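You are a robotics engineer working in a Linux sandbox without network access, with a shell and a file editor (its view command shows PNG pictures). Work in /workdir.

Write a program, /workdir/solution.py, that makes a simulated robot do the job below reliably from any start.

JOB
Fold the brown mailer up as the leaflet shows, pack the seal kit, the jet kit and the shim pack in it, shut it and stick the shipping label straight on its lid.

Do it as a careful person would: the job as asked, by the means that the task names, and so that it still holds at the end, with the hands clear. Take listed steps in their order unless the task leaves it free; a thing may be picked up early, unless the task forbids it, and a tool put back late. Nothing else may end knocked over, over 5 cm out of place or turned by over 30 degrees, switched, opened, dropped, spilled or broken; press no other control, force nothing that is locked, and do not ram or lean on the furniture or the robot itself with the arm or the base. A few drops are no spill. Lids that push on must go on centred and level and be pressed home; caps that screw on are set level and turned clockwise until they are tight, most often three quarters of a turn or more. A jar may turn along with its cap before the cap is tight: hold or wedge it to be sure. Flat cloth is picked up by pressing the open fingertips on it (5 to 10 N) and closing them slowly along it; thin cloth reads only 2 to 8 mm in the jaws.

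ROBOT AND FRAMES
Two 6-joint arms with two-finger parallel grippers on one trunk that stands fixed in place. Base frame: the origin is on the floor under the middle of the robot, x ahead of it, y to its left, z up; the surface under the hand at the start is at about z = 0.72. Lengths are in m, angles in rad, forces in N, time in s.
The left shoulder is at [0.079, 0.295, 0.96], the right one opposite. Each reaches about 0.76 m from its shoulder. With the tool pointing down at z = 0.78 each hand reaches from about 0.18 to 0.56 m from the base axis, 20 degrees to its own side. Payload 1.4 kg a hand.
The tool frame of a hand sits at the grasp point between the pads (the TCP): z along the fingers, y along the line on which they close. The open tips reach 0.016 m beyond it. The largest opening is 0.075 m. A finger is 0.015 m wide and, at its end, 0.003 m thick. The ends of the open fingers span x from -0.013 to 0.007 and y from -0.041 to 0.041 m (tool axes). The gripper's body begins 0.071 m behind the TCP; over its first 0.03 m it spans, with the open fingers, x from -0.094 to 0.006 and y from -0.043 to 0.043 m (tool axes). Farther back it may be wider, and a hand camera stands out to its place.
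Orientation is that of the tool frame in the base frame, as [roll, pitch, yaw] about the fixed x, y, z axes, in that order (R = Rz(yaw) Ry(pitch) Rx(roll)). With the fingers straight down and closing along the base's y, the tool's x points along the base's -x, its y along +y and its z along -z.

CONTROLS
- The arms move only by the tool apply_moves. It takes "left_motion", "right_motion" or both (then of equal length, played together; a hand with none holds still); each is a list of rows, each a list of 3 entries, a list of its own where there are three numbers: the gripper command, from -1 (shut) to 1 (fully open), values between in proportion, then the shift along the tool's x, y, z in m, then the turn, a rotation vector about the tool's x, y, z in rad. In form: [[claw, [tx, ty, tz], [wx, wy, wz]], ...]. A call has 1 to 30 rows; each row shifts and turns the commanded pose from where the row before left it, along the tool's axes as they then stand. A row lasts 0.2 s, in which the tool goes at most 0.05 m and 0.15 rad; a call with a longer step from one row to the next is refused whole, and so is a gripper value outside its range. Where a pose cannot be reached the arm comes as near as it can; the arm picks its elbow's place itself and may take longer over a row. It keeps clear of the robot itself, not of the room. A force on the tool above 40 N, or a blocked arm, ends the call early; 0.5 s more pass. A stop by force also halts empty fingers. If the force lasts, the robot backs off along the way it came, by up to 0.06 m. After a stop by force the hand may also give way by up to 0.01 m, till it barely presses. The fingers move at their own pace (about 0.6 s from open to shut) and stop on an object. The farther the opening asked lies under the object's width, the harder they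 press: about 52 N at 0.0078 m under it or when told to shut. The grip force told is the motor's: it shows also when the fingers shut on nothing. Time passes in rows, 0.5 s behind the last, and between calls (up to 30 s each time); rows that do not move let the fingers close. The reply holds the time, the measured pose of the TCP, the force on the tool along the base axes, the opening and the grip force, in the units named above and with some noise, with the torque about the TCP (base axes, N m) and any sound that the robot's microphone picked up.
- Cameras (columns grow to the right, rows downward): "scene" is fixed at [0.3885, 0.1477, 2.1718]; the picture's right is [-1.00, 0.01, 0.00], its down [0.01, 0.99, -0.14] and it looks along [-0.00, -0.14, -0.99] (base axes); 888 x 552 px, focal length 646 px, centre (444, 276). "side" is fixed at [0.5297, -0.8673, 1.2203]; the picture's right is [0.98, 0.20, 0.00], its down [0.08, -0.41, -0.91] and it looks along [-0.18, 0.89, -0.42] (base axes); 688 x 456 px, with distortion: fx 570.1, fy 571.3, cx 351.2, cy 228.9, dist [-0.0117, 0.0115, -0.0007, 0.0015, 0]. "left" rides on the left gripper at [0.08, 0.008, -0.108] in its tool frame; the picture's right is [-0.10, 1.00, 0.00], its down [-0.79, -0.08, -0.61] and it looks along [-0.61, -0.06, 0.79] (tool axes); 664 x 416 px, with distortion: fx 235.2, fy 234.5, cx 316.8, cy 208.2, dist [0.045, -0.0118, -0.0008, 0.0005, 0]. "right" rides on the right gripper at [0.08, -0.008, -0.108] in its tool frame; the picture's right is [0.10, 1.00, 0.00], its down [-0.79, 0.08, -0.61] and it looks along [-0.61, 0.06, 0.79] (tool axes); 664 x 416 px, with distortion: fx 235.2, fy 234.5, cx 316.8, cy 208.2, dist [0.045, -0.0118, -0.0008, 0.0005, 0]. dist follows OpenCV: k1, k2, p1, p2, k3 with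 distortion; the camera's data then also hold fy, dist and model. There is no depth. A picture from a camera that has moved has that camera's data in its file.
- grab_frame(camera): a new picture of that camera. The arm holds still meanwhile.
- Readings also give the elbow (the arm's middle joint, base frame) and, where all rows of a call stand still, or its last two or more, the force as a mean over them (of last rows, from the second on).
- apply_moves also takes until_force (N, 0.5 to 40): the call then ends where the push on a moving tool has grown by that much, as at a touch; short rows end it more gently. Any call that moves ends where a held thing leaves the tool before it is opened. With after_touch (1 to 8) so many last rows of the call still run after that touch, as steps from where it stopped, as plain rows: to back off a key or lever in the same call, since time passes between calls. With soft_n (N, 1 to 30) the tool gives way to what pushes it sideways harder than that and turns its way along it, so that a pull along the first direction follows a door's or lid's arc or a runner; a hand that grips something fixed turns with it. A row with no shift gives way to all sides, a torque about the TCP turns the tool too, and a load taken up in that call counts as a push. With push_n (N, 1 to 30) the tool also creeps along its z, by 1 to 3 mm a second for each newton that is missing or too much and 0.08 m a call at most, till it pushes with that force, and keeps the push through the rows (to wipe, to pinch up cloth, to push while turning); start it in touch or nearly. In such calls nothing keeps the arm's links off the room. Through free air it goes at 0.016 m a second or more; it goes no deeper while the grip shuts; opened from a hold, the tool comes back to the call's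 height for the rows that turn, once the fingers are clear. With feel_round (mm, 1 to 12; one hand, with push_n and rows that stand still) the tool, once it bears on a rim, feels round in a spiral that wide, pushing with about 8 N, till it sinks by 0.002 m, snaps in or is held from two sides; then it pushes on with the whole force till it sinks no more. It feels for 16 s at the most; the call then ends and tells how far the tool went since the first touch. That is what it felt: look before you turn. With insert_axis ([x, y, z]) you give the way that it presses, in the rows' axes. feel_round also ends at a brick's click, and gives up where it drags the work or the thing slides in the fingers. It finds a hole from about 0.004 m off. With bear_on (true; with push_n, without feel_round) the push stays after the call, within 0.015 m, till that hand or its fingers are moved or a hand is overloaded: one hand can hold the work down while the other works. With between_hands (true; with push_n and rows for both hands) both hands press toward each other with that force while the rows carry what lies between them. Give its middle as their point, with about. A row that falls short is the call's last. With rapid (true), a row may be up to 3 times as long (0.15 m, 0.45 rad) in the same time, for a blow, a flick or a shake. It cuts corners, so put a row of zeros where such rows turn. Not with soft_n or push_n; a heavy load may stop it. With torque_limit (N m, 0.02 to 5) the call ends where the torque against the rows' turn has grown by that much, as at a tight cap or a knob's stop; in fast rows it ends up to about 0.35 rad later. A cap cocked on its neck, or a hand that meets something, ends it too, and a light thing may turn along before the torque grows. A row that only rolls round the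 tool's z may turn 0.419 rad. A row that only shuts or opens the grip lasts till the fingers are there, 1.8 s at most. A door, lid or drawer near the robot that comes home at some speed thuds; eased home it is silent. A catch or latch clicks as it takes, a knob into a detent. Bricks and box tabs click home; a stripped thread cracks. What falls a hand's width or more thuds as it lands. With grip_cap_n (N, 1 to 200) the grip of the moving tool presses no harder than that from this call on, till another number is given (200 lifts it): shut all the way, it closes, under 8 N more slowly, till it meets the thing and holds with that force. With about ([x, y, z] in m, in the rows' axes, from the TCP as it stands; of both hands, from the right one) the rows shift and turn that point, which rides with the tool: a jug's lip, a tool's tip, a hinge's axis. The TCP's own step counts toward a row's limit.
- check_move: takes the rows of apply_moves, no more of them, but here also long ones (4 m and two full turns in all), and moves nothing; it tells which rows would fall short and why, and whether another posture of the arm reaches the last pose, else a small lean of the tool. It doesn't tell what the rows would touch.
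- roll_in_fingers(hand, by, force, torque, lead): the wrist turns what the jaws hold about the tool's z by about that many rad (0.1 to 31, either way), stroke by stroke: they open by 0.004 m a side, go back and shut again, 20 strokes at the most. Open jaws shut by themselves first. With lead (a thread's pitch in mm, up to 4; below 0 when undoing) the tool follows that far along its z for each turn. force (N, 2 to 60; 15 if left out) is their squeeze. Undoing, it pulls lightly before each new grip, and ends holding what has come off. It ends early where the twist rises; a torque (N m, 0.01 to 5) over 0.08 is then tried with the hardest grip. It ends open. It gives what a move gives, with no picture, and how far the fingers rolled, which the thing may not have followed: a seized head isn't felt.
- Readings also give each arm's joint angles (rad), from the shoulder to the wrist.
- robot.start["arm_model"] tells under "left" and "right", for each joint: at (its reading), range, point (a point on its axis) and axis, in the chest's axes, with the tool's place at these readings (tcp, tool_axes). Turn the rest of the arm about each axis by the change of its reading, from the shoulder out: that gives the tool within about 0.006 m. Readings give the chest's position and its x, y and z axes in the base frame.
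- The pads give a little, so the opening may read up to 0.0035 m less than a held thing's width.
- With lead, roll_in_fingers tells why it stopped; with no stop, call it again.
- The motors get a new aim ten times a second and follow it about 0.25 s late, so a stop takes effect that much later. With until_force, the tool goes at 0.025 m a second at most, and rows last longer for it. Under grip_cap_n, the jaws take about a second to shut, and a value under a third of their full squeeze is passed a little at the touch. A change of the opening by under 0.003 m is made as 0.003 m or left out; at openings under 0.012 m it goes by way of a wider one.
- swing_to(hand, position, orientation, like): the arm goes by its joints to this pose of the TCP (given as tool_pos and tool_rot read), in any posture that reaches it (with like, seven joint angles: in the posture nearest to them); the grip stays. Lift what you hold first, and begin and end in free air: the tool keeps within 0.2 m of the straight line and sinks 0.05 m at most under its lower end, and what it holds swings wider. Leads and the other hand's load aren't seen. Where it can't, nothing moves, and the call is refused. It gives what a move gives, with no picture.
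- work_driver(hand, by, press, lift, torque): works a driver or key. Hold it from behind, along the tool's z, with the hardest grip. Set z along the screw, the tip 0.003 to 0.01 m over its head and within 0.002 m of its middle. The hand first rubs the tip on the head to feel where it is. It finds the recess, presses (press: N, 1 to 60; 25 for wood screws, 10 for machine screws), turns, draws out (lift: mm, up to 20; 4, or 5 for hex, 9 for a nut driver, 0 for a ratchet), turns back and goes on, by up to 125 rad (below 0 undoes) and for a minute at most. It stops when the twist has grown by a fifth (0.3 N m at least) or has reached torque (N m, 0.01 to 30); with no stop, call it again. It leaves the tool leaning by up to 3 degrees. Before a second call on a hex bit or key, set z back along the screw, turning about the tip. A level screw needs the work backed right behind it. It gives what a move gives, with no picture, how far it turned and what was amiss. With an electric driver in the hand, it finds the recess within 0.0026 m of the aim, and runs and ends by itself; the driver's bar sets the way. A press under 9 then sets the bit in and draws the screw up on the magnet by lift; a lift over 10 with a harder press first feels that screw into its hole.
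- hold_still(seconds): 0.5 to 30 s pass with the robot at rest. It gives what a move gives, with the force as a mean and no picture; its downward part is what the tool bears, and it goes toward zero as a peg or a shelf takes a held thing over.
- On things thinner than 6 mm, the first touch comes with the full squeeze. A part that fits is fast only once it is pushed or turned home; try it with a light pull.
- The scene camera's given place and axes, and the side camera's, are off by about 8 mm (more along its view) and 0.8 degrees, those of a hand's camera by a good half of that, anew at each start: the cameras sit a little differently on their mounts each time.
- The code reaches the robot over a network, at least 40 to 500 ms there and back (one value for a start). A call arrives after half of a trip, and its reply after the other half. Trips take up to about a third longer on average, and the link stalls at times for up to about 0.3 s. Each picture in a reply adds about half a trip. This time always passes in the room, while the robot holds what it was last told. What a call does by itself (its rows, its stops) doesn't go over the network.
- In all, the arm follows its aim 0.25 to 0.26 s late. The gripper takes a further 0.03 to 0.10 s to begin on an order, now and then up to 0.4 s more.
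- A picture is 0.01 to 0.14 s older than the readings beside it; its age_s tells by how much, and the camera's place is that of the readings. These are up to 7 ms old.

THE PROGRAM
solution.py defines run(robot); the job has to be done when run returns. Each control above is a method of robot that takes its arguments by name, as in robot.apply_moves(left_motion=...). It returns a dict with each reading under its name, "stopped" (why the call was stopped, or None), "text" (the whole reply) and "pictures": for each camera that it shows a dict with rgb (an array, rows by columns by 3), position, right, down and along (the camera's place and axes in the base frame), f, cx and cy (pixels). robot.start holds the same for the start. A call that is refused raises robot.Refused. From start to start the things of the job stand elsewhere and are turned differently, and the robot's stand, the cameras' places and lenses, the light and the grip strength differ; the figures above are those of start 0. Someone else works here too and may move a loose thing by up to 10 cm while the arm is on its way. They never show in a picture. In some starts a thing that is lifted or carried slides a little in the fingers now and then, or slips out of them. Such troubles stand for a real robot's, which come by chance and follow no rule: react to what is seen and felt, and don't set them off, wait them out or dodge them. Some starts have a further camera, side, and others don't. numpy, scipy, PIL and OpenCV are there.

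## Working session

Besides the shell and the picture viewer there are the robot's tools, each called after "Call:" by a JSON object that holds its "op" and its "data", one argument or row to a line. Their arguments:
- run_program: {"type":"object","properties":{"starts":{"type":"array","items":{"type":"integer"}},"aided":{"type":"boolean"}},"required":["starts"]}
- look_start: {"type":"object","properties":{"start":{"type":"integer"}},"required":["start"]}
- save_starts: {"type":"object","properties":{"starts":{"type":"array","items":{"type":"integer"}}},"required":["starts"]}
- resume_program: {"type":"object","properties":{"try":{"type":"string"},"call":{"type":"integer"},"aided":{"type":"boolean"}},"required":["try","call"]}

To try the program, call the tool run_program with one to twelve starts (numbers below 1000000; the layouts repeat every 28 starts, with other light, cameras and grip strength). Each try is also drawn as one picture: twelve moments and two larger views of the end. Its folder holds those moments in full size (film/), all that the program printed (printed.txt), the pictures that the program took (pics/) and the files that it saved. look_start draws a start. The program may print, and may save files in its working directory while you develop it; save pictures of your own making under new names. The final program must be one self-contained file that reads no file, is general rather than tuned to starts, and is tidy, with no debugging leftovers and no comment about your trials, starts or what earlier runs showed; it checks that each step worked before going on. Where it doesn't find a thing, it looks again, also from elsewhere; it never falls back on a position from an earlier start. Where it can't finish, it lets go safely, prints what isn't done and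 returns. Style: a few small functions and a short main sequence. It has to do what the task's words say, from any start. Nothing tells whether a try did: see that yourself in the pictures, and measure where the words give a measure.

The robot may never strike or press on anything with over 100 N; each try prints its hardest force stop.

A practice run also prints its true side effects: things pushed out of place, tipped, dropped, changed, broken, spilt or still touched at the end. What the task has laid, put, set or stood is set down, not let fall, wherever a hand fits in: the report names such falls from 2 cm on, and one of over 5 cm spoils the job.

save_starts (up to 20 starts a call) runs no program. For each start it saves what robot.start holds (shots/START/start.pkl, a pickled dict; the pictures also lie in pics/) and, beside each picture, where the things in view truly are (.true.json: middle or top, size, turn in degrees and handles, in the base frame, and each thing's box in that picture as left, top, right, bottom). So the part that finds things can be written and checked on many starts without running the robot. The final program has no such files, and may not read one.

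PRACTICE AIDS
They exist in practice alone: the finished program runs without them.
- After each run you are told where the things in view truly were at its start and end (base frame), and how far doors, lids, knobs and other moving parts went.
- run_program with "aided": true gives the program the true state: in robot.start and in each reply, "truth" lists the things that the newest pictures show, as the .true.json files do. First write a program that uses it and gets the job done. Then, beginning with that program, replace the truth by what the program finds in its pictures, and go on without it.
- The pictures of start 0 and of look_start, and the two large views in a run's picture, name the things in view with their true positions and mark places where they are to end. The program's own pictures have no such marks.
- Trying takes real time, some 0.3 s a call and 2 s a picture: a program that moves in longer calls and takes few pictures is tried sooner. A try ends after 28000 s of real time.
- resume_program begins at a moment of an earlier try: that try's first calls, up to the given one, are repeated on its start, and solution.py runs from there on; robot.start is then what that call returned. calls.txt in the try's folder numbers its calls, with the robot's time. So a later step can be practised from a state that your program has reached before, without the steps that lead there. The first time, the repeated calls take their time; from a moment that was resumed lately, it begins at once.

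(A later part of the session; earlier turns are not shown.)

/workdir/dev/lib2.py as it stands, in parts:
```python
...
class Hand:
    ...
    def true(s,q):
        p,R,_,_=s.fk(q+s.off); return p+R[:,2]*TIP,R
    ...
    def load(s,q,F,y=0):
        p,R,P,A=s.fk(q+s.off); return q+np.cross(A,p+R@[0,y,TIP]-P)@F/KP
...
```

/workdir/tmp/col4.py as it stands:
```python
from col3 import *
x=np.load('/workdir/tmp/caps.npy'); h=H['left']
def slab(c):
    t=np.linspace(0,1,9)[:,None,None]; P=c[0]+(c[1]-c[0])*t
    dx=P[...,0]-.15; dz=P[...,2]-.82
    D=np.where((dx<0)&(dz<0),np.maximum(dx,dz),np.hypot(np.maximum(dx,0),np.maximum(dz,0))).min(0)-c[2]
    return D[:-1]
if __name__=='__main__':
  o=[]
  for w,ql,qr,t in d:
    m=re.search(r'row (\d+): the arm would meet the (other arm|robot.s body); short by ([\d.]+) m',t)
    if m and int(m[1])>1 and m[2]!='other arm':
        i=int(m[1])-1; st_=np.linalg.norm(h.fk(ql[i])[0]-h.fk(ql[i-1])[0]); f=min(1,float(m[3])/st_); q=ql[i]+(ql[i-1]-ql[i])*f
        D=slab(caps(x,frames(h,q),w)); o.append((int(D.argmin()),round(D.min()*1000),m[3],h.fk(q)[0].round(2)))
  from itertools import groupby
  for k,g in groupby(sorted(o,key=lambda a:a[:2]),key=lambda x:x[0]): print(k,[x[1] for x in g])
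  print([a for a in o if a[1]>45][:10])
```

```bash
cd /workdir; cat dev/lib2.py
```

```text
import numpy as np, cv2, pickle, time
from scipy.spatial.transform import Rotation as Rot
T0=time.time()
np.set_printoptions(linewidth=200,suppress=True,precision=4)
TABLE=0.72; TIP=0.016; OPEN=.075
KP=np.array([80,80,80,10,10,10.])
U,V,Z=np.eye(3)
def rotv(v):
    v=np.asarray(v,float); a=np.linalg.norm(v)
    if a<1e-12: return np.eye(3)
    k=v/a; K=np.array([[0,-k[2],k[1]],[k[2],0,-k[0]],[-k[1],k[0],0]])
    return np.eye(3)+np.sin(a)*K+(1-np.cos(a))*K@K
def logr(R): return Rot.from_matrix(R).as_rotvec()
def rx(d): return rotv([np.radians(d),0,0])
def ry(d): return rotv([0,np.radians(d),0])
def rz(d): return rotv([0,0,np.radians(d)])
def sin(d): return np.sin(np.radians(d))
def cos(d): return np.cos(np.radians(d))
DOWN=np.diag([-1.,1,-1])
def at(p,R,w=OPEN,side=None,F=(0,0,0),rows=1,step=None,grip=None):
    y=0 if side is None else np.sign(R[:,1]@side)*w/2
    return dict(p=np.array(p,float)-R[:,1]*y,R=R,w=w if grip is None else grip,F=np.array(F,float),rows=rows,step=step,y=y)
HAND={1:'right',-1:'left'}
K6=[0,1,3,4,5,6]
class Hand:
    def __init__(s,start,h,off):
        m=start['arm_model'][h]; c=np.array(start['chest position']); s.name=h
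        s.at=np.array(m['at'])[K6]; s.rng=np.array(m['range'])[K6]; s.pt=np.array(m['point'])[K6]+c; s.ax=np.array(m['axis'])[K6]
        s.ax/=np.linalg.norm(s.ax,axis=1)[:,None]
        s.tcp=np.array(m['tcp'])+c; s.R=np.array(m['tool_axes']).T; s.R=Rot.from_matrix(s.R).as_matrix(); s.off=np.radians(off)
        s.q=np.array(start[h+'_joint angles'])[K6]; s.cmd=s.q; s.w=OPEN; s.F=np.zeros(3)
    def fk(s,q):
        R=np.eye(3); t=np.zeros(3); P=[];A=[]
        for i in range(6):
            P.append(R@s.pt[i]+t); A.append(R@s.ax[i])
            Ri=rotv(s.ax[i]*(q[i]-s.at[i])); t=t+R@(s.pt[i]-Ri@s.pt[i]); R=R@Ri
        return R@s.tcp+t,R@s.R,np.array(P),np.array(A)
    def true(s,q):
        p,R,_,_=s.fk(q+s.off); return p+R[:,2]*TIP,R
    def ik(s,p,R,q):
        p=p-R[:,2]*TIP; q=np.array(q)
        for _ in range(60):
            p0,R0,P,A=s.fk(q+s.off); e=np.r_[p-p0,0.3*logr(R@R0.T)]
            if np.linalg.norm(e)<2e-5: break
            J=np.vstack([np.cross(A,p0-P).T,0.3*A.T])
            d=J.T@np.linalg.solve(J@J.T+1e-4*np.eye(6),e); d*=min(1,0.4/np.abs(d).max())
            q=np.clip(q+d,s.rng[:,0]+.03,s.rng[:,1]-.03)
        return q,np.linalg.norm(e)
    def load(s,q,F,y=0):
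        p,R,P,A=s.fk(q+s.off); return q+np.cross(A,p+R@[0,y,TIP]-P)@F/KP
    def plan(s,way,step,turn=.13):
        q=s.q; p,R=s.true(q); out=[]; F=s.F; c0=s.cmd; y=getattr(s,'y',0)
        for w in way:
            p1,R1,F1=w['p'],w['R'],w['F']
            v=logr(R.T@R1); n=int(np.ceil(max(w['rows'],np.linalg.norm(p1-p)/(w['step'] or step),np.linalg.norm(v)/turn,np.linalg.norm((F1-F)*[1,1,.4])/4)))
            for i in range(1,n+1):
                q,e=s.ik(p+(p1-p)*i/n,R@rotv(v*i/n),q)
                if e>1e-3: raise RuntimeError(f'{s.name} cannot reach {p+(p1-p)*i/n} {e} {q}')
                f=F+(F1-F)*i/n; c=s.load(q,f,y+(w['y']-y)*i/n); (a,A),(b,B)=s.fk(c0)[:2],s.fk(c)[:2]
                m=int(max(np.linalg.norm(b-a)/.046,np.linalg.norm(logr(A.T@B))/.14))+1
                out+=[(q,c0+(c-c0)*j/m,w['w'],f) for j in range(1,m+1)]; c0=c
            p,R,F=p1,R1,F1; y=s.y=w['y']
        return out
    def rows(s,plan):
        out=[]; p,R=s.fk(s.cmd)[:2]
        for q,c,w,f in plan:
            p1,R1=s.fk(c)[:2]; out.append([float(w/.0375-1),(R.T@(p1-p)).tolist(),logr(R.T@R1).tolist()]); p,R=p1,R1
        s.q,s.cmd,s.w,s.F=plan[-1]
        return out
SHORT={'front wall':'F','back wall':'B','lid':'LID','lid tuck':'TK'}
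class Bot:
    def __init__(s,robot,off):
        s.robot=robot; s.r=robot.start; s.seen={}; s.fold={}
        st=pickle.load(open('/workdir/shots/24/start.pkl','rb'))
        s.H={h:Hand(st,h,off[h]) for h in('left','right')}
        if any(t['name']=='brown mailer' for t in s.r.get('truth',[])): s.locate()
    def locate(s):
        t=[t for t in s.r['truth'] if t['name']=='brown mailer'][0]
        s.o=np.array([*t['centre'][:2],TABLE]); s.M=rz(t['yaw'])
    def W(s,w): return dict(w,p=s.o+s.M@w['p'],R=s.M@w['R'],F=s.M@w['F'])
    def tip(s,h):
        p,R=s.H[h].true(np.array(s.r[h+'_joint angles'])[K6]); return s.M.T@(p-s.o)
    def here(s,side,d=(0,0,0),**k):
        H=s.H[HAND[side]]; p,R=H.true(H.q); k.setdefault('w',H.w); return at(s.M.T@(p-s.o)+d,s.M.T@R,**k)
    def go(s,step=.035,world=False,say='',fold={},**ways):
        opts={k:ways.pop(k) for k in list(ways) if k not in('left','right')}
        plans={h:s.H[h].plan([w if world else s.W(w) for w in way],step) for h,way in ways.items()}
        n=max(map(len,plans.values()))
        plans={h:[p[min(i,len(p)-1)] for i in range(n)] for h,p in plans.items()}
        f0=dict(s.fold); s.fold.update(fold)
        if 'watch' in s.r: s.r['watch'](s,plans,say,f0,s.fold)
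        s.done=1
        for i in range(0,n,30):
            rows={h+'_motion':s.H[h].rows(p[i:i+30]) for h,p in plans.items()}
            s.r=s.robot.apply_moves(**rows,**opts)
            if 'short' in s.r['text']: raise RuntimeError(say+s.r['text'][-400:]+s.sound())
            if s.r['stopped']: 
                print('STOP',n,s.r['stopped'][:70])
                for h,H in s.H.items(): H.q=H.cmd=np.array(s.r[h+'_joint angles'])[K6]; H.F=np.zeros(3)
                s.done=(i+int(s.r['stopped'].split('row ')[1].split()[0].strip(':,')))/n
                if not opts.get('until_force') and 'left the tool' not in s.r['stopped']: raise RuntimeError('stop')
                break
            if s.sound(): print(s.sound())
        if say=='': return
        t=[t for t in s.r.get('truth',[]) if t['name']=='brown mailer']
        print(say,end=' ')
        for h in ways:
            c=s.M.T@(s.H[h].true(s.H[h].q)[0]-s.o); t=s.tip(h); f=lambda x:','.join(f'{a:.0f}' for a in x)
            print(h[0],f(t*1000),'e',f((t-c)*1000),'F',f(s.M.T@s.r[h+'_force']),f"w{s.r[h+'_grip_width']*1000:.0f}",end=' ')
        print(s.state())
    def sound(s):
        return ' '.join(l for l in s.r['text'].split('\n') if l and not l.startswith(('left_','right_','time_s','chest','left joints','right joints')))[:300]
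    def state(s):
        o=[]
        for t in s.r.get('truth',[]):
            n=t['name']
            if n=='brown mailer':
                d=s.M.T@(np.array(t['centre'])-s.o)*1000; y=(t['yaw']-np.degrees(np.arctan2(s.M[1,0],s.M[0,0]))+180)%360-180
                o.append(f"M{d[0]:.0f},{d[1]:.0f},{d[2]:.0f}/{y:.0f}/{t['tilt']}")
            elif 'now' in t:
                n=n[13:]; n=SHORT.get(n,''.join(w[0] for w in n.split()))
                if abs(t['now']-s.seen.get(n,0))>1.4: o.append(n+f"={t['now']:.0f}"); s.seen[n]=t['now']
        return ' '.join(o)
    def track(s):
        if not any(t['name']=='brown mailer' for t in s.r['truth']): s.pic('scene')
        s.locate()
    def pic(s,*cs):
        for c in cs:
            x=s.robot.grab_frame(camera=c)
            if 'truth' in x: s.r['truth']=x['truth']; print('pic',s.state())
        return x['pictures'][c]
    def wait(s,t):
        s.r=s.robot.hold_still(seconds=t); print('wait',s.state())
    def ang(s,n): return [t['now'] for t in s.r['truth'] if t['name']=='brown mailer '+n][0]
    def mv(s,side,way,**k): s.go(**{HAND[side]:way},**k)
    def ck(s,name):
        pickle.dump(({h:(H.q,H.cmd,H.w,H.F) for h,H in s.H.items()},s.o,s.M,s.seen,s.robot.n,s.fold),open(f'ck_{name}.pkl','wb')); print('CK',name,s.robot.n,'sim',s.r['time_s'],'real',round(time.time()-T0))
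class Count:
    def __init__(s,robot,n=0): s.r=robot; s.n=n; s.start=robot.start
    def __getattr__(s,k):
        def f(**a): s.n+=1; return getattr(s.r,k)(**a)
        return f
def begin(robot,run=None,ck=None):
    b=Bot(Count(robot),OFF24)
    if ck:
        Q,b.o,b.M,b.seen,b.robot.n,b.fold=pickle.load(open(f'/workdir/runs/{run:03d}_start24/ck_{ck}.pkl','rb'))
        for h,x in Q.items(): H=b.H[h]; H.q,H.cmd,H.w,H.F=x
    return b
OFF24={'right':[-.19,.87,-.45,2.09,2.52,3.08],'left':[-.47,.16,.56,.23,.88,5.01]}
```

```bash
cd /workdir; cat dev/card.py dev/steps.py dev/mk
```

```text
def both(half): return half+[(-u,v) for u,v in half[::-1]]
PANELS={'base':(None,U,0,both([(.1035,-.0615),(.1035,.0615)])),
 'front wall':('base',-V,.0615,both([(.1,-.1325),(.1,-.0615)])),
 'back wall':('base',V,.0615,both([(.1,.0615),(.1,.1326)])),
 'lid':('back wall',V,.1326,both([(.0915,.1326),(.0915,.2515)])),
 'tuck flap':('lid',V,.2515,both([(.0873,.2515),(.0873,.298),(.085,.307),(.079,.3135),(.069,.316)]))}
for s_,n_ in HAND.items():
    for m_,par_,d_,o_ in[('front ear','front wall',.1,[(.1,-.13),(.134,-.13),(.158,-.116),(.158,-.0645),(.1,-.0645)]),
      ('back ear','back wall',.1,[(.1,.0645),(.158,.0645),(.158,.116),(.134,.13),(.1,.13)]),
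      ('outer wall','base',.1035,[(.1035,-.0625),(.1743,-.0625),(.1743,.0625),(.1035,.0625)]),
      ('wall top',n_+' outer wall',.1743,[(.1743,-.0595),(.181,-.0595),(.181,.0595),(.1743,.0595)]),
      ('inner wall',n_+' wall top',.181,[(.181,-.0595),(.2505,-.056),(.2505,.056),(.181,.0595)]),
      ('lid wing','lid',.0915,[(.0915,.1345),(.11,.1405),(.125,.15),(.141,.167),(.154,.187),(.154,.223),(.0915,.2435)])]:
        PANELS[n_+' '+m_]=(par_,s_*U,d_,[(s_*u,v) for u,v in o_][::s_])
def panel(name,fold):
    parent,out,d,_=PANELS[name]
    if parent is None: return np.eye(3),Z*.00135
    R,t=panel(parent,fold); T=rotv(np.cross(out,Z)*np.radians(fold.get(name,0)))
    return R@T,t+R@(out*d-T@out*d)
def on(name,fold,u,v,z=0):
    R,t=panel(name,fold); return t+R@[u,v,z]
def across(s,out=0,front=0,yaw=0):
    "jaws close along u, the hand's back points to +v"
    return ry(s*out)@rx(front)@rz(90+s*yaw)@DOWN
def along(s,out=0,front=0,yaw=0):
    "jaws close along v, the hand's back points to the middle"
    return rx(front)@ry(s*out)@rz(90+s*(90-yaw))@DOWN
def hold(b,s,u=.088,v=.07,w=OPEN,lean=27,N=20,z=.10):
    R=along(s,lean); H=b.H[HAND[s]]
    b.mv(s,[b.here(s,rows=1),b.here(s,(0,0,.02))]*bool(H.F.any())+[at((s*u,v,z),R,w),at((s*u,v,.018),R,w),at((s*u,v,.003),R,w,step=.01),at((s*u,v,.003),R,w,F=(0,0,-N))],say='hold')
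def lift(b,s,hinge,out,r,Rf,top=38,press=19,cap=12,z0=.10,say='',push=.012):
    hinge=np.array(hinge,float); out=np.array(out,float); w=min(OPEN,r+.012); back=r-w-push
    P=lambda d,z,l,**k:at(hinge+out*d+Z*z,Rf(l),w,out,**k)
    Q=lambda l,**k:at(hinge+out*back+Z*.0027,Rf(l),w,-out,**k)
    C=lambda **k:dict(Q(2,**k),y=Q(2)['y']*.3)
    b.mv(s,[P(r+.008,z0,7),P(r+.008,.012,7),P(r+.008,-.001,7,F=-3*Z,step=.008),P(r-push,-.001,7,F=-3*Z-2*out,step=.007),P(r-push,-.001,7,F=-3*Z-2*out)],say=say+' push')
    b.mv(s,[C(F=-press*Z-2*out,rows=3),C(F=-press*Z-2*out,grip=w-.005,rows=3)],say='shut',grip_cap_n=cap)
    b.mv(s,[Q(-4,F=-press*Z,grip=w-.008),Q(-10,F=-press*Z,grip=0),Q(-top,F=-press*Z,grip=0),Q(-top,F=-press*Z,grip=0,rows=2)],say='turn',grip_cap_n=cap)
    held='watch' in b.r or b.r[HAND[s]+'_grip_width']>r-.02 or .62<b.done<1
    b.mv(s,[Q(-top,F=-8*Z,grip=OPEN,rows=2),Q(-top,grip=OPEN),b.here(s,(0,0,.015),w=OPEN),dict(P(r+.006,.06,5),w=OPEN)],say='off',grip_cap_n=200)
    b.track()
    return held
def flatten(b,s,hinge,out,r,Rf,N,lean=10,hold=2):
    hinge=np.array(hinge,float); out=np.array(out,float); q=r-.022
    P=lambda d,z,l,w=OPEN,**k:at(hinge+out*d+Z*z,Rf(l),w,out,**k)
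    T=lambda a:N*(Z*cos(a)-out*sin(a))
    A=lambda a,l,w=.038,k=1,**o:P(q*cos(a)+.00135*sin(a),.00135+q*sin(a)-.00135*cos(a),l,w,F=k*T(a),**o)
    b.mv(s,[P(r+.008,.03,25),P(r+.006,.005,30),P(r-.016,.006,30,step=.012,F=.5*T(60)),P(r*cos(40)-.013,r*sin(40)-.018,30,step=.012,F=.8*T(50)),A(60,25,.05,step=.012),A(85,15,step=.015,rows=2)],say='shovel')
    b.mv(s,[A(a,lean) for a in(100,115,130)],say='flat')
    b.mv(s,[A(a,lean) for a in(145,160)]+[A(178,lean,k=1.8,rows=2),A(178,lean,k=1.8,rows=hold)],say='flat')
    b.mv(s,[A(165,lean,k=.5,rows=2),A(140,lean,k=.3),P(-q*.6,.10,lean,.038)],say='off')
def inner(b,s):
    r=lift(b,s,(s*.181,-.015,0),s*U,.0695,lambda l:across(s,l,max(0,-l)*.3),36,say="inner"); b.fold[HAND[s]+" inner wall"]=14; return r
def ear_lift(b,s):
    return lift(b,s,(s*.1,.09,0),s*U,.058,lambda l:across(s,l,max(0,-l)*.4),40,19,10,say='ear')
def ear_flat(b,s):
    flatten(b,s,(s*.1,.09,0),s*U,.058,lambda l:across(s,l,max(0,l-5)*.8),3.2); b.fold[HAND[s]+' back ear']=93
def front_lift(b,s,u=.04):
    for r in(.071,.069): lift(b,s,(u,-.0615,0),-V,r,lambda l:along(s,max(0,-l)*.45,l),38,z0=.06,say='front')
    b.fold['front wall']=24
def front_fold(b,s,u=.03,r=.049,t=15):
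    def G(a,w=0,da=0,dv=0,r=r,**k):
        g=pinch('front wall',{'front wall':a},s*u,-.0615-r,V*cos(t)-s*U*sin(t),-s*U*cos(t)-V*sin(t),0,**k)
        return at(g['p']+dv*V,rx(da)@g['R'],w,-V*sin(a)-Z*cos(a),**k)
    A=lambda v,z,w=.05,**k:at((s*u,v,z),G(58)['R'],w,-V,**k)
    b.mv(s,[A(-.15,.06),A(-.136,.013,step=.02),A(-.118,.011,step=.008)],say='under')
    b.mv(s,[dict(G(a,0,a-58),rows=2) for a in(30,45,58)]+[G(58,rows=2,F=-4*Z)],say='pinch',fold={'front wall':58})
    dv=.335-b.o[0]
    b.mv(s,[G(a,F=-5*Z) for a in(66,78,90)],say='turn',fold={'front wall':90})
    b.mv(s,[G(90,dv=dv,F=-2*Z-2*V,step=.02),G(90,dv=dv,F=-2*Z-2*V,rows=2)],say='pull')
    b.o=b.o+b.M@((b.tip(HAND[s])-G(90)['p'])*[1,1,0] if 'watch' not in b.r else dv*V)
    b.mv(s,[G(a,F=-6*Z) for a in(90,100,110,120,131,131)],say='turn',fold={'front wall':131})
    b.mv(s,[dict(G(131,.016,F=-8*Z),rows=2),dict(G(141,.016,12,F=-14*Z),rows=3),dict(G(141,.016,12,F=-14*Z),rows=18)],say='press',fold={'front wall':141})
    b.mv(s,[G(128,.016,2,F=-4*Z),G(105,.016,5,F=-1*Z),G(85,.016,0),G(72,.04),G(72,.04,r=.11)],say='off',fold={'front wall':74})
def ear_grip(s,a,f,w=0,N=0,P=0,**k):
    d=V*cos(a+45)+Z*sin(a+45)
    return at(np.array([s*.099,.0615,.00135])+.054*d,across(s,0,f),w,F=-N*Z-s*P*U,**k)
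def take_ear(b,s,a,f,du=0):
    g=ear_grip(s,a,f,.06); g['p']=g['p']+s*du*U
    b.mv(s,[dict(ear_grip(s,a,f+8,.06),p=g['p']+.05*Z-.01*V),g,ear_grip(s,a,f,0,rows=4)],say='pinch',grip_cap_n=200)
    if 'watch' not in b.r and b.r[HAND[s]+'_grip_width']<.001: raise RuntimeError('missed')
def turn_wall(b,s,a0,a1,f):
    b.mv(s,[ear_grip(s,a,f+a-a0+4*min(1,(a-a0)/10),N=4) for a in np.linspace(a0,a1,6)],say='raise',fold={'back wall':a1})
def leave_ear(b,s):
    b.mv(s,[b.here(s,w=.03,rows=3),b.here(s,(s*.01,-.03,.05),w=.03)],say='leave')
def away(b,s,z=.13): b.mv(s,rise(b,s,z)+[at((s*.2,.02,z),across(s,15,15),.06)],say='away')
def pinch(name,fold,u,v,toward,back,w=0,z=0,**k):
    R,t=panel(name,fold); zz=np.array(toward,float); x=-np.array(back,float)
    return at(t+R@[u,v,z],R@np.c_[x,np.cross(zz,x),zz],w,**k)
def rise(b,s,z=.14,w=None):
    H=b.H[HAND[s]]; h=b.here(s); k={} if w is None else dict(w=w)
    return [b.here(s,rows=2)]*bool(H.F.any())+[b.here(s,(0,0,max(z-h['p'][2],.01)),**k)]
def press(b,s,u,v,R,w,N=18,z=.12):
    b.mv(s,rise(b,s,z)+[at((u,v,z),R,w),at((u,v,.018),R,w),at((u,v,.003),R,w,step=.01),at((u,v,.003),R,w,F=(0,0,-N))],say='hold')
def drag(b,x,y,yaw=-90,N=5,u=.15,v=-.01):
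    M=b.M.T@rz(yaw); o=b.M.T@(np.array([x,y,TABLE])-b.o); ways={}
    for s,h in HAND.items():
        p=np.array([s*u,v,.003]); q=o+M@p; R=across(s,10,10); F=-N*Z+2.5*(q-p)/(np.linalg.norm(q-p)+.002)
        ways[h]=[[at(p+.1*Z,R,0),at(p+.015*Z,R,0),at(p,R,0,step=.01),at(p,R,0,F=-N*Z)],[at(q,M@R,0,F=F,rows=10),at(q,M@R,0,F=F,rows=2),at(q,M@R,0,rows=2),at(q+.11*Z,M@R,0)]]
    for i in(0,1): b.go(**{h:w[i] for h,w in ways.items()},say='drag')
    if 'watch' in b.r: [t for t in b.r['truth'] if t['name']=='brown mailer'][0].update(centre=[x,y,.721],yaw=yaw)
    b.track()
def front_ear(b,s,fw=76,top=162,r=.038):
    n=HAND[s]+' front ear'; G=lambda a,w=0,d=.018,**k:pinch(n,{'front wall':fw,n:a},s*(.1+r),-.13+d,V,s*U,w,**k)
    b.mv(s,rise(b,s)+[G(24,.06,-.06,z=-.008),G(24,.06,z=-.008)],say='ear')
    b.mv(s,[G(24,rows=4)],say='pinch',fold={n:24})
    b.mv(s,[G(a,F=-1.5*Z) for a in np.linspace(24,top,11)]+[G(top,rows=8)],say='twist',fold={n:top})
    b.mv(s,[G(a) for a in np.linspace(top,95,5)],say='back',fold={n:92})
    b.mv(s,[G(95,.03,rows=3),G(95,.03,-.05)],say='off')
def side_point(s,al,ph,r,v=0):
    be=np.interp(ph,[0,55,140,180],[0,14,95,90]); th=al+ph
    x=.0708*cos(al)+.0067*cos(al+be)+r*cos(th)+.00135*sin(th); z=.00135+.0708*sin(al)+.0067*sin(al+be)+r*sin(th)-.00135*cos(th)
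    return np.array([s*(.1035+x),v,z])
def roll(b,s,H,v=-.02):
    R=lambda l,f=36:across(s,l,f); I=-s*U; me,other=HAND[s],HAND[-s]
    X=lambda x,z:np.array([s*(.1035+x),v,z])
    def C(al,ph,l,w,r=.038,n=3,t=0,f=36,**k):
        th=al+ph
        return at(side_point(s,al,ph,r,v)+s*U*.003*np.clip((180-th)/60,0,1),R(l,min(f,25+al*.25)),w,I,step=.014,F=n*(Z*cos(th)+I*sin(th))+t*(Z*sin(th)-I*cos(th)),**k)
    b.go(**{me:[at(X(.16,.1),R(25,25),0),at(X(.155,.008),R(42,25),0)],other:[H(85,0)]},say='down')
    b.fold[me+' inner wall']=14
    b.go(**{me:[at(X(.135,.007),R(42,25),0,step=.015),at(X(.118,.018),R(42,25),0,step=.01,F=1.5*Z+2*I),at(X(.10,.03),R(40,25),0,step=.012,F=2*Z+2*I)],other:[H(85,0),H(85,2)]},say='under')
    for a,f,g in[(85,3,[(15,45,36,0),(25,42,34,0),(35,42,30,0),(50,42,25,0,.034),(65,40,20,0,.03),(78,42,15,.03,.026)]),(86,4,[(88,55,10,.05,.026,4),(90,75,8,.06,.028,5,1)]),(88,4,[(90,95,6,.065,.034,5,3),(90,115,4,.065,.042,5,4)]),(89,0,[(90,130,2,.06,.048,4,4,33),(90,145,0,.05,.053,4,4,31)]),(89,0,[(90,160,0,.035,.058,3,4,30),(90,172,0,.02,.06,1,4,30)])]:
        al,ph=g[-1][:2]; be=np.interp(ph,[0,55,140,180],[0,14,95,90])
        b.go(**{me:[C(*x) for x in g],other:[H(a,f)]},say=str(g[-1][:2]),fold={me+' outer wall':al,me+' wall top':be,me+' inner wall':ph-be})
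def click(b,s,H):
    A=lambda w,z=.012,f=43,v=.015,**k:at((s*.1005,v,z),across(s,0,f),w,**k)
    for i in range(3):
        b.go(**{HAND[s]:[A(.02,.012,30,-.012,rows=3),A(0,.012,30,-.012,rows=6)],HAND[-s]:[H(89,0)]},say='clamp',grip_cap_n=5+10*i); tab(b,s)
        b.mv(s,[A(.014,.012,30,-.012,rows=4),A(.014,.02),A(.014,.012,step=.004),A(.014,.012,F=-3*i*Z,rows=2)],say='palm',grip_cap_n=200); tab(b,s)
        if 'click' in b.r['text'] or 'watch' in b.r: return True
def need(b,n,lo,hi=999):
    if 'watch' in b.r: return
    if not any(t['name']=='brown mailer '+n for t in b.r['truth']): b.pic('scene','side')
    a=[t['now'] for t in b.r['truth'] if t['name']=='brown mailer '+n]
    if a and not lo<=a[0]<=hi: raise RuntimeError(f'{n} {a}')
def tab(b,s,t=''):
    if 'watch' in b.r: return
    try:
        a,c,d=[b.ang(HAND[s]+' '+n) for n in('outer wall','wall top','inner wall')]
        u=103.5+70.8*cos(a)+6.7*cos(a+c)+72.5*cos(a+c+d); z=1.35+70.8*sin(a)+6.7*sin(a+c)+72.5*sin(a+c+d)
        print('   ',t,a,c,d,f'tab u={u:.1f} z={z:.1f}',walls(b))
    except IndexError: print('   ',t,'unseen')
def walls(b):
    T={t['name'][13:]:np.array(t['centre']) for t in b.r['truth'] if 'centre' in t}; o=[]
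    for k in('front','back'):
        z=[T[n][2]-.72135 for n in T if n.endswith(k+' ear')]; a=[t['now'] for t in b.r['truth'] if t['name'][13:]==k+' wall']
        o.append(a[0] if a else None)
    return o
#!/bin/bash
# usage: dev/mk <<'E' (run function) E
cd /workdir; cat > dev/main.py; cat dev/lib2.py dev/card.py dev/steps.py dev/main.py > solution.py; python3 dev/mock.py 24; rm -f ck_*
```

View /workdir/start0/pics/000_scene.png

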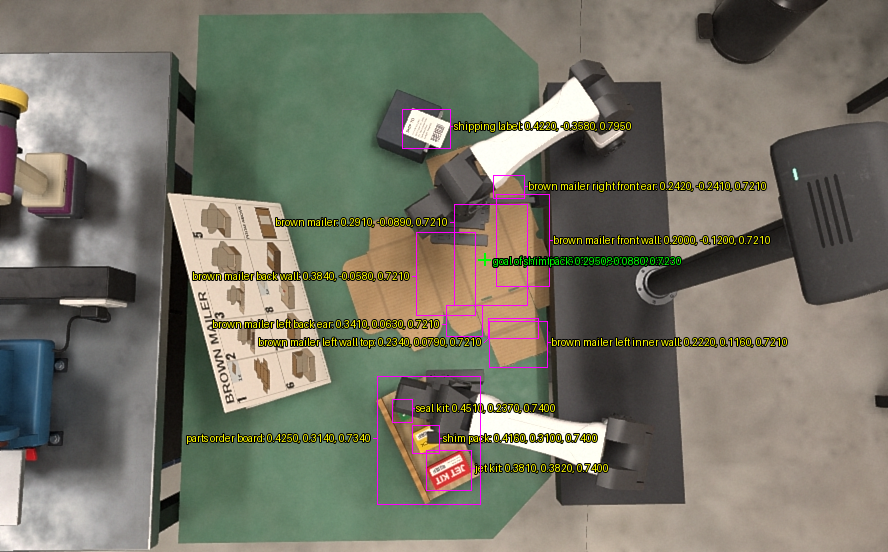

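```bash
cd /workdir; cat dev/main.py; cat dev/mock.py; cat tmp/geo.py; ls runs/053_start24 runs/053_start24/film; cat runs/053_start24/printed.txt; cat runs/052_start24/printed.txt
```

```text
def run(robot):
    b=begin(robot,52,'i'); s=1; b.track()
    H=lambda a,p:ear_grip(-s,a,a-38,N=4,P=p,rows=3)
    A=lambda w,N=0,z=.017,f=43,v=.015,**k:at((s*.103,v,z),across(s,-5,f),w,F=-N*Z,**k)
    def show(t): b.pic('scene'); tab(b,s,t)
    b.go(right=[A(.022,0,.026,rows=3),A(0,0,.026,rows=7)],left=[H(86,0)],say='clamp',grip_cap_n=12); show('')
    for N in(10,18,26):
        b.mv(s,[A(0,N,rows=3),A(0,N,rows=5)],say=f'press{N}',grip_cap_n=8); show(N)
    b.mv(s,[A(0,26,rows=8)],say='firm',grip_cap_n=25); show('')
    b.mv(s,[A(0,26,rows=8)],say='light',grip_cap_n=4); show('')
    b.ck('j'); b.pic('right','side')
"""dry run of solution.py: kinematics and clearances only"""
import sys, runpy, numpy as np, io, contextlib, traceback
sys.path.insert(0,'/workdir/tmp')
from util import start, truth
from col3 import caps, frames, segd
from col4 import slab
X=np.load('/workdir/tmp/caps.npy')
s=int(sys.argv[1]); g=runpy.run_path('/workdir/solution.py'); warn=[]
import geo
def watch(b,plans,say,f0,f1):
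    card(b,plans,say,f0,f1)
    n=len(next(iter(plans.values()))); worst=(999,); ws=(999,)
    for i in range(n):
        c={h:caps(X,frames(H,plans[h][i][1] if h in plans else H.cmd),H.w) for h,H in b.H.items()}
        D=segd(c['left'],c['right']); worst=min(worst,(round(D.min()*1000),i,*map(int,np.unravel_index(D.argmin(),D.shape))))  if D.min()<.009*1+.012 else worst
        for h in plans:
            D=slab(c[h]); ws=min(ws,(round(D.min()*1000),i,int(D.argmin()))) if D.min()<.035 else ws
    if len(worst)>1 or (len(worst)==1 and False): warn.append(f'{say} arm-arm {worst} of {n}')
    if len(ws)>1: warn.append(f'{say} slab {ws} of {n}')
def card(b,plans,say,f0,f1):
    for h,p in plans.items():
        o={}
        for i in sorted(set(range(len(p)-1,-1,-2))):
            f={k:f0.get(k,0)+(f1[k]-f0.get(k,0))*(i+1)/len(p) for k in f1}
            C=geo.cloud(b.H[h],p[i][0],max(p[i][2],.003),b.o,b.M); C.pop('tip')
            for t in OBST:
                for k,P in C.items():
                    Q=np.abs((b.o+P@b.M.T-t['centre'])@geo.rz(t['yaw']))-np.array(t['size'])/2; d=round(1000*(np.linalg.norm(np.maximum(Q,0),axis=1).min()-.033*(k=='wrist')))
                    if d<12: n=k+':'+t['name'][:7]; o[n]=min(o.get(n,(99,)),(d,i))
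            for k,d in geo.clear(C,f,.005).items(): o[k]=min(o.get(k,(99,)),(d,i))
        if o: warn.append(f'{say} {h[0]}/{len(p)} '+' '.join(f'{k}={d}@{i}' for k,(d,i) in o.items()))
OBST=[t for n,t in truth(s).items() if n in('label feeder','shipping label','parts order board')]
class Mock:
    class Refused(Exception): pass
    def __init__(m):
        m.start=start(s); m.start['truth']=list(truth(s).values()); m.t=0; m.n=0; m.start['watch']=watch
        m.start['truth']=[t for t in m.start['truth'] if 'now' not in t]+[{'name':'brown mailer '+n,'now':45.} for n in ['front wall','back wall','lid','lid tuck']+[a+' '+b for a in('left','right') for b in('back ear','front ear','outer wall','wall top','inner wall','lid wing')]]
    def rep(m):
        r=dict(m.start); r['stopped']=None; r['text']=''; return r
    def apply_moves(m,**k):
        n=len(k.get('left_motion') or k.get('right_motion')); m.t+=.2*n+.8; m.n+=1
        for h in('left','right'):
            for row in k.get(h+'_motion') or []:
                assert np.linalg.norm(row[1])<=.05 and np.linalg.norm(row[2])<=.15,row
        return m.rep()
    def check_move(m,**k): return m.rep()
    def grab_frame(m,camera): m.t+=1; return m.rep()
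    def hold_still(m,seconds): m.t+=seconds; return m.rep()
m=Mock(); buf=io.StringIO()
try:
    with contextlib.redirect_stdout(buf): g['run'](m)
except Exception as e:
    print([l[:20] for l in buf.getvalue().split('\n')[-3:]]); print([f'{f.name}:{f.lineno}' for f in traceback.extract_tb(e.__traceback__)][1:],repr(e))
print('\n'.join(warn)); print('mock time',round(m.t),'calls',m.n)
import sys; sys.path[:0]=['/workdir/tmp','/workdir/dev']
import numpy as np, cv2
from lib2 import *
exec(open('/workdir/dev/card.py').read())
from col3 import caps, frames, segd
from col4 import slab
X=np.load('/workdir/tmp/caps.npy')
def box(x,y,h,d=.008):
    g=[np.linspace(a,b,max(2,int((b-a)/d)+1)) for a,b in(x,y,h)]; P=np.stack(np.meshgrid(*g),-1).reshape(-1,3)
    return P[np.any([(P[:,i]==g[i][0])|(P[:,i]==g[i][-1]) for i in range(3)],0)]*[1,1,-1]
RIG={'body':box((-.094,.006),(-.043,.043),(.087,.11)),'motor':box((-.075,-.015),(-.03,.03),(.11,.16)),'cam':np.r_[box((.068,.098),(-.022,.022),(.122,.152)),box((-.01,.07),(-.01,.01),(.135,.15))]}
def hand(w):
    o={'tip':[],'fing':[]}
    for h in np.arange(0,.086,.003):
        t=np.interp(h,[0,.025,.07],[.003,.007,.023]); x0=np.interp(h,[0,.055,.072,.085],[-.008,-.062,-.105,-.105])
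        for x in np.linspace(x0,.004,int((.004-x0)/.005)+2):
            for y in(w/2,min(w/2+t,.046)): o['tip' if h<.026 else 'fing']+=[(x,y,-h),(x,-y,-h)]
    return {**{k:np.array(v) for k,v in o.items()},**RIG}
_H={}
def cloud(H,q,w,o=np.zeros(3),M=np.eye(3)):
    w=round(w,3)
    if w not in _H: _H[w]=hand(w)
    p,R=H.true(q); out={k:(p+P@R.T-o)@M for k,P in _H[w].items()}
    A,B,r=caps(X,frames(H,q+H.off),w); out['wrist']=(np.concatenate([A[8:13]+(B[8:13]-A[8:13])*t for t in np.linspace(0,1,7)])-o)@M
    return out
def pdist(P,name,fold):
    R,t=panel(name,fold); Q=(P-t)@R; O=np.array(PANELS[name][3]); E=np.roll(O,-1,0)-O
    D=Q[:,None,:2]-O[None]; s=np.clip((D*E).sum(-1)/(E*E).sum(-1),0,1); d=np.linalg.norm(D-s[...,None]*E,axis=-1).min(1)
    c=E[:,0]*D[...,1]-E[:,1]*D[...,0]; ins=(c>=0).all(1)|(c<=0).all(1)
    return np.hypot(np.where(ins,0,d),Q[:,2])-.00135
ab=lambda n:''.join(w[0] for w in n.split()) if ' ' in n else n
def clear(C,fold,lim=.006,skip=()):
    o={}
    for k,P in C.items():
        m=.033 if k=='wrist' else 0
        for n in PANELS:
            if n in skip: continue
            d=pdist(P,n,fold).min()-m
            if d<lim: o[k+':'+ab(n)]=round(d*1000)
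        if P[:,2].min()-m<lim and k!='tip': o[k+':table']=round((P[:,2].min()-m)*1000)
    return o
def armarm(Hs,qs,ws):
    c=[caps(X,frames(H,q),w) for H,q,w in zip(Hs,qs,ws)]; D=segd(*c); return D.min(),np.unravel_index(D.argmin(),D.shape)
def slabd(H,q,w): return slab(caps(X,frames(H,q),w)).min()
def view(Cs,fold,az,el,size=420,sc=900,c=(0,0,.09)):
    R=rx(el-90)@rz(az); im=np.full((size,size,3),255,np.uint8); f=lambda P:(((np.asarray(P)-c)@R.T)[...,:2]*[sc,-sc]+size/2).astype(np.int32)
    for n,(_,_,_,O) in PANELS.items(): cv2.polylines(im,[f([on(n,fold,*p) for p in O])],True,(20,90,160),1,cv2.LINE_AA)
    for C,col in zip(Cs,[(0,0,200),(200,0,0)]):
        for k,P in C.items():
            for a in f(P[::(1 if k=='wrist' else 2)]): cv2.circle(im,tuple(map(int,a)),int(.033*sc) if k=='wrist' else 0,tuple(min(255,x+(170 if k=='wrist' else 0)) for x in col),1)
    return im
def arms(s=24):
    st=pickle.load(open(f'/workdir/shots/{s}/start.pkl','rb')); return {k:Hand(st,h,[0]*6) for k,h in HAND.items()}
def solve(H,w,o,M=rz(-90),q=None):
    q,e=H.ik(o+M@w['p'],M@w['R'],H.q if q is None else q); return q,e
runs/053_start24:
calls.txt
ck_j.pkl
film
film.png
pics
printed.txt
solution.py

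runs/053_start24/film:
00_235s.png
01_248s.png
02_261s.png
03_261s.png
04_271s.png
05_273s.png
06_276s.png
07_278s.png
08_281s.png
09_281s.png
10_283s.png
11_284s.png
clamp r 106,13,26 e 3,-2,-0 F 1,-0,2 w10 l -99,24,41 e -0,-2,-1 F -1,-2,5 w3 M3,5,2/0/0 rwt=59
pic M3,5,2/0/0
     90.4 58.8 120.8 tab u=97.3 z=3.1 [None, None]
press10 r 104,11,21 e 1,-4,4 F 3,-2,15 w10 M3,5,1/0/0
pic M3,5,1/0/0 rwt=60
    10 90.4 60.2 119.5 tab u=97.3 z=2.9 [None, None]
press18 r 104,8,16 e 1,-7,-1 F 2,-0,20 w10 M3,5,1/0/0 riw=119
pic M3,5,1/0/0
    18 90.3 61.0 118.6 tab u=97.1 z=2.9 [None, None]
press26 r 106,3,9 e 3,-12,-8 F -1,2,25 w10 M3,5,1/0/0 rwt=62
pic M3,5,1/0/0
    26 90.3 61.7 118.0 tab u=97.2 z=2.8 [None, None]
firm r 107,2,8 e 4,-13,-9 F 2,0,26 w10 M3,5,1/0/0
pic M3,5,1/0/0
     90.3 61.8 117.9 tab u=97.2 z=2.8 [None, None]
light r 107,2,8 e 4,-13,-9 F 0,1,26 w10 M3,5,1/0/0
pic M3,5,1/0/0
     90.3 61.9 117.8 tab u=97.2 z=2.8 [None, None]
CK j 116 sim 283.0 real 203
pic M3,5,1/0/0
pic M3,5,1/0/0
down r 257,-22,9 e -1,-2,1 F -3,-3,2 w0 l -100,23,43 e -1,-4,0 F -2,-1,5 w2 M0,2,1/-1/0 lbe=90 B=87
under r 199,-17,37 e -5,3,7 F 2,3,-5 w0 l -104,27,43 e -5,0,0 F -3,-0,5 w2 M-10,1,1/-3/0 riw=34 lbe=94 rwt=12 row=10
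(78, 42) r 116,-22,100 e -8,-2,4 F 3,-4,1 w30 l -98,25,43 e 1,-1,0 F -4,1,3 w2 M-8,-7,2/-7/0 riw=22 lbe=97 rwt=6 row=82
(90, 75) r 104,-26,80 e 0,-6,-2 F 5,-2,6 w60 l -96,24,43 e 3,-2,1 F -3,1,5 w2 M-8,-11,1/-10/0 rwt=44 lbe=99 riw=36 row=90 rfe=94
(90, 115) r 89,-31,48 e -2,-11,-8 F -0,0,3 w65 l -90,22,42 e 9,-3,1 F 0,2,2 w2 M-3,-14,2/-11/0 rwt=46 riw=82 row=88 rfe=89
(90, 145) r 85,-23,34 e -6,-3,5 F 0,-2,8 w50 l -93,22,41 e 6,-2,1 F 1,0,7 w2 M-2,-12,2/-10/0 riw=99 lbe=97 rwt=40
(90, 172) r 92,-10,31 e -5,10,19 F 3,-6,14 w28 l -98,22,41 e 1,-2,1 F -1,-1,7 w2 M-3,-7,1/-6/0 riw=117 row=90 rwt=38 lbe=95 lfe=86
pic M-3,-7,1/-6/0
CK h 96 sim 250.3 real 111
clamp r 90,1,33 e -11,13,21 F 2,-4,12 w34 l -100,23,41 e -1,-1,1 F -0,-1,7 w3 M-3,-2,1/-3/0 riw=108 rwt=40 lbe=93
     89.3 40.4 108.0 tab u=61.3 z=16.0 []
palm r 93,23,33 e -7,8,21 F 3,-6,12 w18 M-5,11,1/3/0 riw=116 rwt=50 lbe=89 lfe=84
     89.8 49.6 116.4 tab u=80.9 z=6.2 []
clamp r 89,18,32 e -11,30,20 F 1,2,4 w24 l -104,24,41 e -5,0,1 F -1,-1,5 w3 M-5,8,1/1/0 riw=115 rwt=46
     89.6 45.7 114.6 tab u=74.3 z=8.8 []
STOP 11 stopped in row 5 (right hand): the held thing left the tool; the comma
palm r 95,20,34 e 0,0,0 F -0,0,0 w16 M-5,11,3/1/1 riw=122 rwt=48 rbe=90
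     90.2 47.6 122.0 tab u=85.5 z=5.3 []
clamp r 97,11,30 e -4,23,18 F 1,1,4 w9 l -102,24,41 e -3,-0,1 F -1,0,6 w2 M-4,6,1/0/0 rwt=56
     90.4 55.9 123.1 tab u=96.7 z=3.4 []
palm r 98,14,19 e -2,-1,7 F 0,-2,13 w14 M-3,6,1/0/0 riw=120 rwt=54
     90.3 54.2 120.1 tab u=90.9 z=3.9 []
pic M-3,6,1/0/0
pic M-3,6,1/0/0
CK i 104 sim 266.5 real 177
```

```bash
cd /workdir; ls runs/053_start24/pics | tail -8; ls runs/053_start24/film; python3 tmp/tile.py tmp/a.png 2 1 $(ls runs/053_start24/pics/*right.png | tail -1) $(ls runs/053_start24/pics/*side.png | tail -1); cat tmp/tile.py; python3 - <<'E'
import json
for t in json.load(open('/workdir/shots/24/pics/000_scene.true.json')) if 0 else []: print(t)
E
ls shots/24 shots/24/pics
```

```text
151_scene.json
151_scene.png
153_scene.json
153_scene.png
154_right.json
154_right.png
155_side.json
155_side.png
00_235s.png
01_248s.png
02_261s.png
03_261s.png
04_271s.png
05_273s.png
06_276s.png
07_278s.png
08_281s.png
09_281s.png
10_283s.png
11_284s.png
import sys,cv2,numpy as np,os
# tile.py out cols scale files...
out,cols,sc=sys.argv[1],int(sys.argv[2]),float(sys.argv[3])
ims=[]
for f in sys.argv[4:]:
    im=cv2.imread(f); im=cv2.resize(im,None,fx=sc,fy=sc,interpolation=cv2.INTER_CUBIC if sc>1 else cv2.INTER_AREA)
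    cv2.putText(im,os.path.basename(f)[:-4],(3,14),0,0.5,(0,255,255),1); ims.append(im)
H=max(i.shape[0] for i in ims); W=max(i.shape[1] for i in ims)
ims=[np.pad(i,((0,H-i.shape[0]),(0,W-i.shape[1]),(0,0))) for i in ims]
while len(ims)%cols: ims.append(ims[0]*0)
cv2.imwrite(out,np.vstack([np.hstack(ims[i:i+cols]) for i in range(0,len(ims),cols)]))
shots/24:
pics
start.pkl

shots/24/pics:
000_left.json
000_left.png
000_left.true.json
000_right.json
000_right.png
000_right.true.json
000_scene.json
000_scene.png
000_scene.true.json
000_side.json
000_side.png
000_side.true.json
```

View /workdir/tmp/a.png

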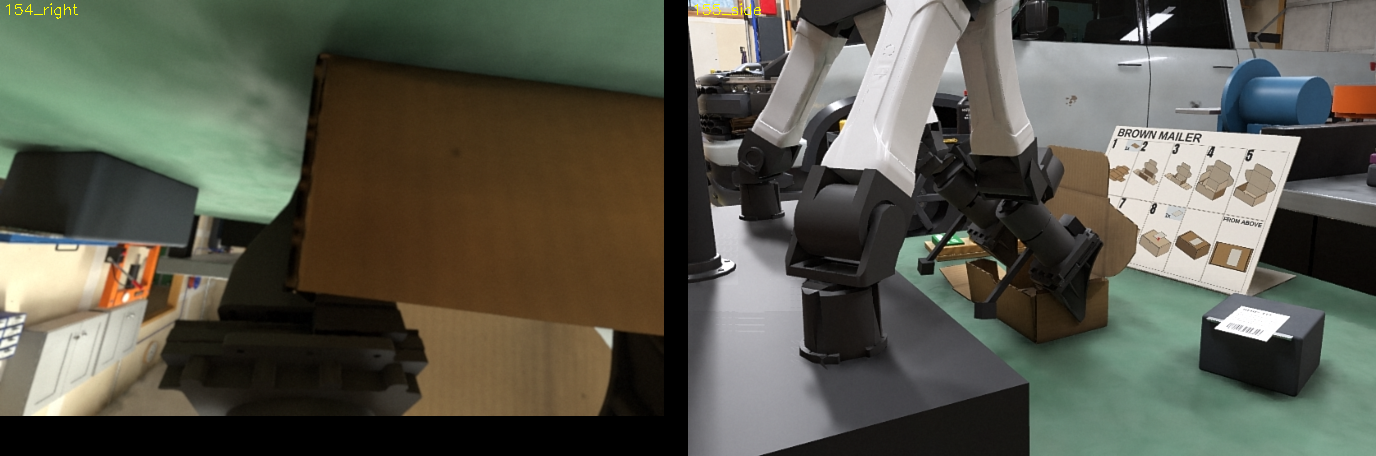

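```bash
cd /workdir; sed -n '/^def run/,$p' runs/050_start24/solution.py; cat runs/050_start24/printed.txt; sed -n '/^def run/,$p' runs/051_start24/solution.py; sed -n '/^def run/,$p' runs/052_start24/solution.py;  sed -n '/^def run/,$p' runs/046_start24/solution.py; sed -n '/^def run/,$p' runs/048_start24/solution.py
```

```text
def run(robot):
    b=begin(robot,48,'c')
    front_fold(b,1); need(b,'front wall',70); b.ck('d')
    if 'watch' in b.r: [t for t in b.r['truth'] if t['name']=='brown mailer'][0].update(centre=[.34,0,.721],yaw=-91)
    for s in(1,-1):
        away(b,s); b.track(); press(b,-s,-s*.151,-.01,across(-s,0,10),.04,12)
        front_ear(b,s); away(b,s); away(b,-s)
    b.pic('side','scene'); b.ck('e')
under r 31,-100,25 e 1,-3,0 F -0,-2,1 w50 M0,3,2/0/0
pinch r 26,-84,48 e -4,3,5 F -2,0,4 w3 M-3,13,4/0/3 F=52
turn r 26,-59,51 e -4,2,1 F 2,-3,3 w3 M-4,12,2/0/0 F=87
pull r 26,-174,53 e -4,8,3 F -0,3,3 w3 M-1,-101,1/0/0 F=85 B=35
turn r 32,-25,40 e 2,5,1 F 3,-2,7 w3 M1,12,1/1/0 F=128
press r 34,-21,19 e 4,-4,-8 F 1,1,10 w16 M1,11,1/1/0 F=138 rfe=-5 lfe=-5
off r 32,-78,110 e 2,-1,-2 F 3,-2,-2 w40 M0,31,2/0/0 F=76 rfe=-1 lfe=-1
CK d 54 sim 149.9 real 77
away r 200,19,132 e 0,-1,2 F -0,-3,-2 w60 M0,31,2/0/0
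hold l -151,-15,1 e 0,-5,-2 F 0,3,9 w40 M0,0,2/0/0
ear r 134,-65,55 e -3,1,3 F -1,-0,2 w60 M0,0,2/0/0
pinch r 135,-65,54 e 0,-6,0 F 3,-3,2 w2 M0,0,2/0/0 rfe=25
twist r 67,-68,53 e 3,-6,-1 F -5,2,0 w2 M0,0,2/0/0 rfe=162
back r 99,-43,58 e 2,-6,-1 F -0,2,0 w2 M0,0,2/0/0 rfe=97
off r 97,-55,124 e 1,-2,-2 F -0,1,-1 w30 M0,0,1/0/0 rfe=89
away r 200,18,131 e -0,-2,1 F 0,-4,1 w60 M0,0,1/0/0
away l -199,21,131 e 1,1,1 F 0,-1,-1 w60 M0,0,2/0/0
away l -199,21,133 e 1,1,3 F 0,1,1 w60 M0,0,2/0/0
hold r 153,-14,0 e 2,-4,-3 F 1,0,9 w40 M0,0,1/0/0
ear l -134,-64,56 e 4,2,4 F -2,-1,1 w60 M0,0,1/0/0
pinch l -137,-62,55 e -2,-3,1 F -1,-2,2 w2 M0,0,2/0/0 lfe=24
twist l -61,-63,55 e 3,-1,2 F 3,-1,-0 w2 M0,0,1/0/0 lfe=161
back l -96,-37,61 e 0,0,2 F 1,2,1 w2 M0,0,1/0/0 lfe=96
off l -98,-55,123 e -1,-2,-2 F 2,2,-2 w30 M0,0,1/0/0 lfe=89
away l -201,18,131 e -1,-2,1 F -0,-5,-1 w60 M0,0,1/0/0
away r 200,19,129 e -0,-1,-1 F -1,2,0 w60 M0,0,2/0/0
pic M0,0,2/0/0
pic M0,0,2/0/0
CK e 74 sim 201.0 real 200
def run(robot):
    b=begin(robot,50,'e'); b.fold['back wall']=35
    for s in(1,-1): inner(b,s) or inner(b,s); away(b,s)
    drag(b,.405,0,u=.14); b.ck('f'); s=1
    take_ear(b,-s,35,-6); turn_wall(b,-s,35,82,-6); b.track(); b.ck('g')
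    H=lambda a,p:ear_grip(-s,a,a-38,N=4,P=p,rows=3)
    roll(b,s,H); b.pic('right'); b.ck('h')
    click(b,s,H); b.pic('right','side'); b.ck('i')
def run(robot):
    b=begin(robot,51,'g'); s=1
    H=lambda a,p:ear_grip(-s,a,a-38,N=4,P=p,rows=3)
    roll(b,s,H); b.pic('right'); need(b,'right inner wall',60); b.ck('h')
    click(b,s,H); b.pic('right','side'); b.ck('i')
def run(robot):
    b=begin(robot)
    away(b,1,.2); drag(b,-1,.345,0,u=-.03,v=.05); away(b,-1)
    for s in(1,-1):
        ear_lift(b,s) or ear_lift(b,s); press(b,-s,-s*.06,.06,along(-s,22),OPEN,20)
        ear_flat(b,s); need(b,HAND[s]+' back ear',70); away(b,s); away(b,-s); b.track()
    b.ck('a')
    take_ear(b,1,0,0); turn_wall(b,1,0,48,0); b.track()
    take_ear(b,-1,46,4,.012); leave_ear(b,1); turn_wall(b,-1,46,90,4); away(b,1); b.track()
    b.mv(-1,[ear_grip(-1,a,4+a-46,N=4) for a in(80,70,60,50)],say='lower',fold={'back wall':48}); leave_ear(b,-1); away(b,-1); b.ck('b')
    drag(b,1,.38,0,u=.0,v=-.02)
    front(b,1,.03); need(b,'front wall',70); b.ck('c')
    for s in(1,-1):
        away(b,s); b.track(); press(b,-s,-s*.151,-.01,across(-s,0,10),.04,12)
        front_ear(b,s); away(b,s); away(b,-s)
    b.pic('side','scene'); b.ck('d')
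def run(robot):
    b=begin(robot,46,'b')
    drag(b,.43,0); away(b,-1)
    front_lift(b,1); b.ck('c'); front_fold(b,1); need(b,'front wall',70); b.ck('d')
    if 'watch' in b.r: [t for t in b.r['truth'] if t['name']=='brown mailer'][0].update(centre=[.39,0,.721])
    for s in(1,-1):
        away(b,s); b.track(); press(b,-s,-s*.151,-.01,across(-s,0,10),.04,12)
        front_ear(b,s); away(b,s); away(b,-s)
    b.pic('side','scene'); b.ck('e')
```

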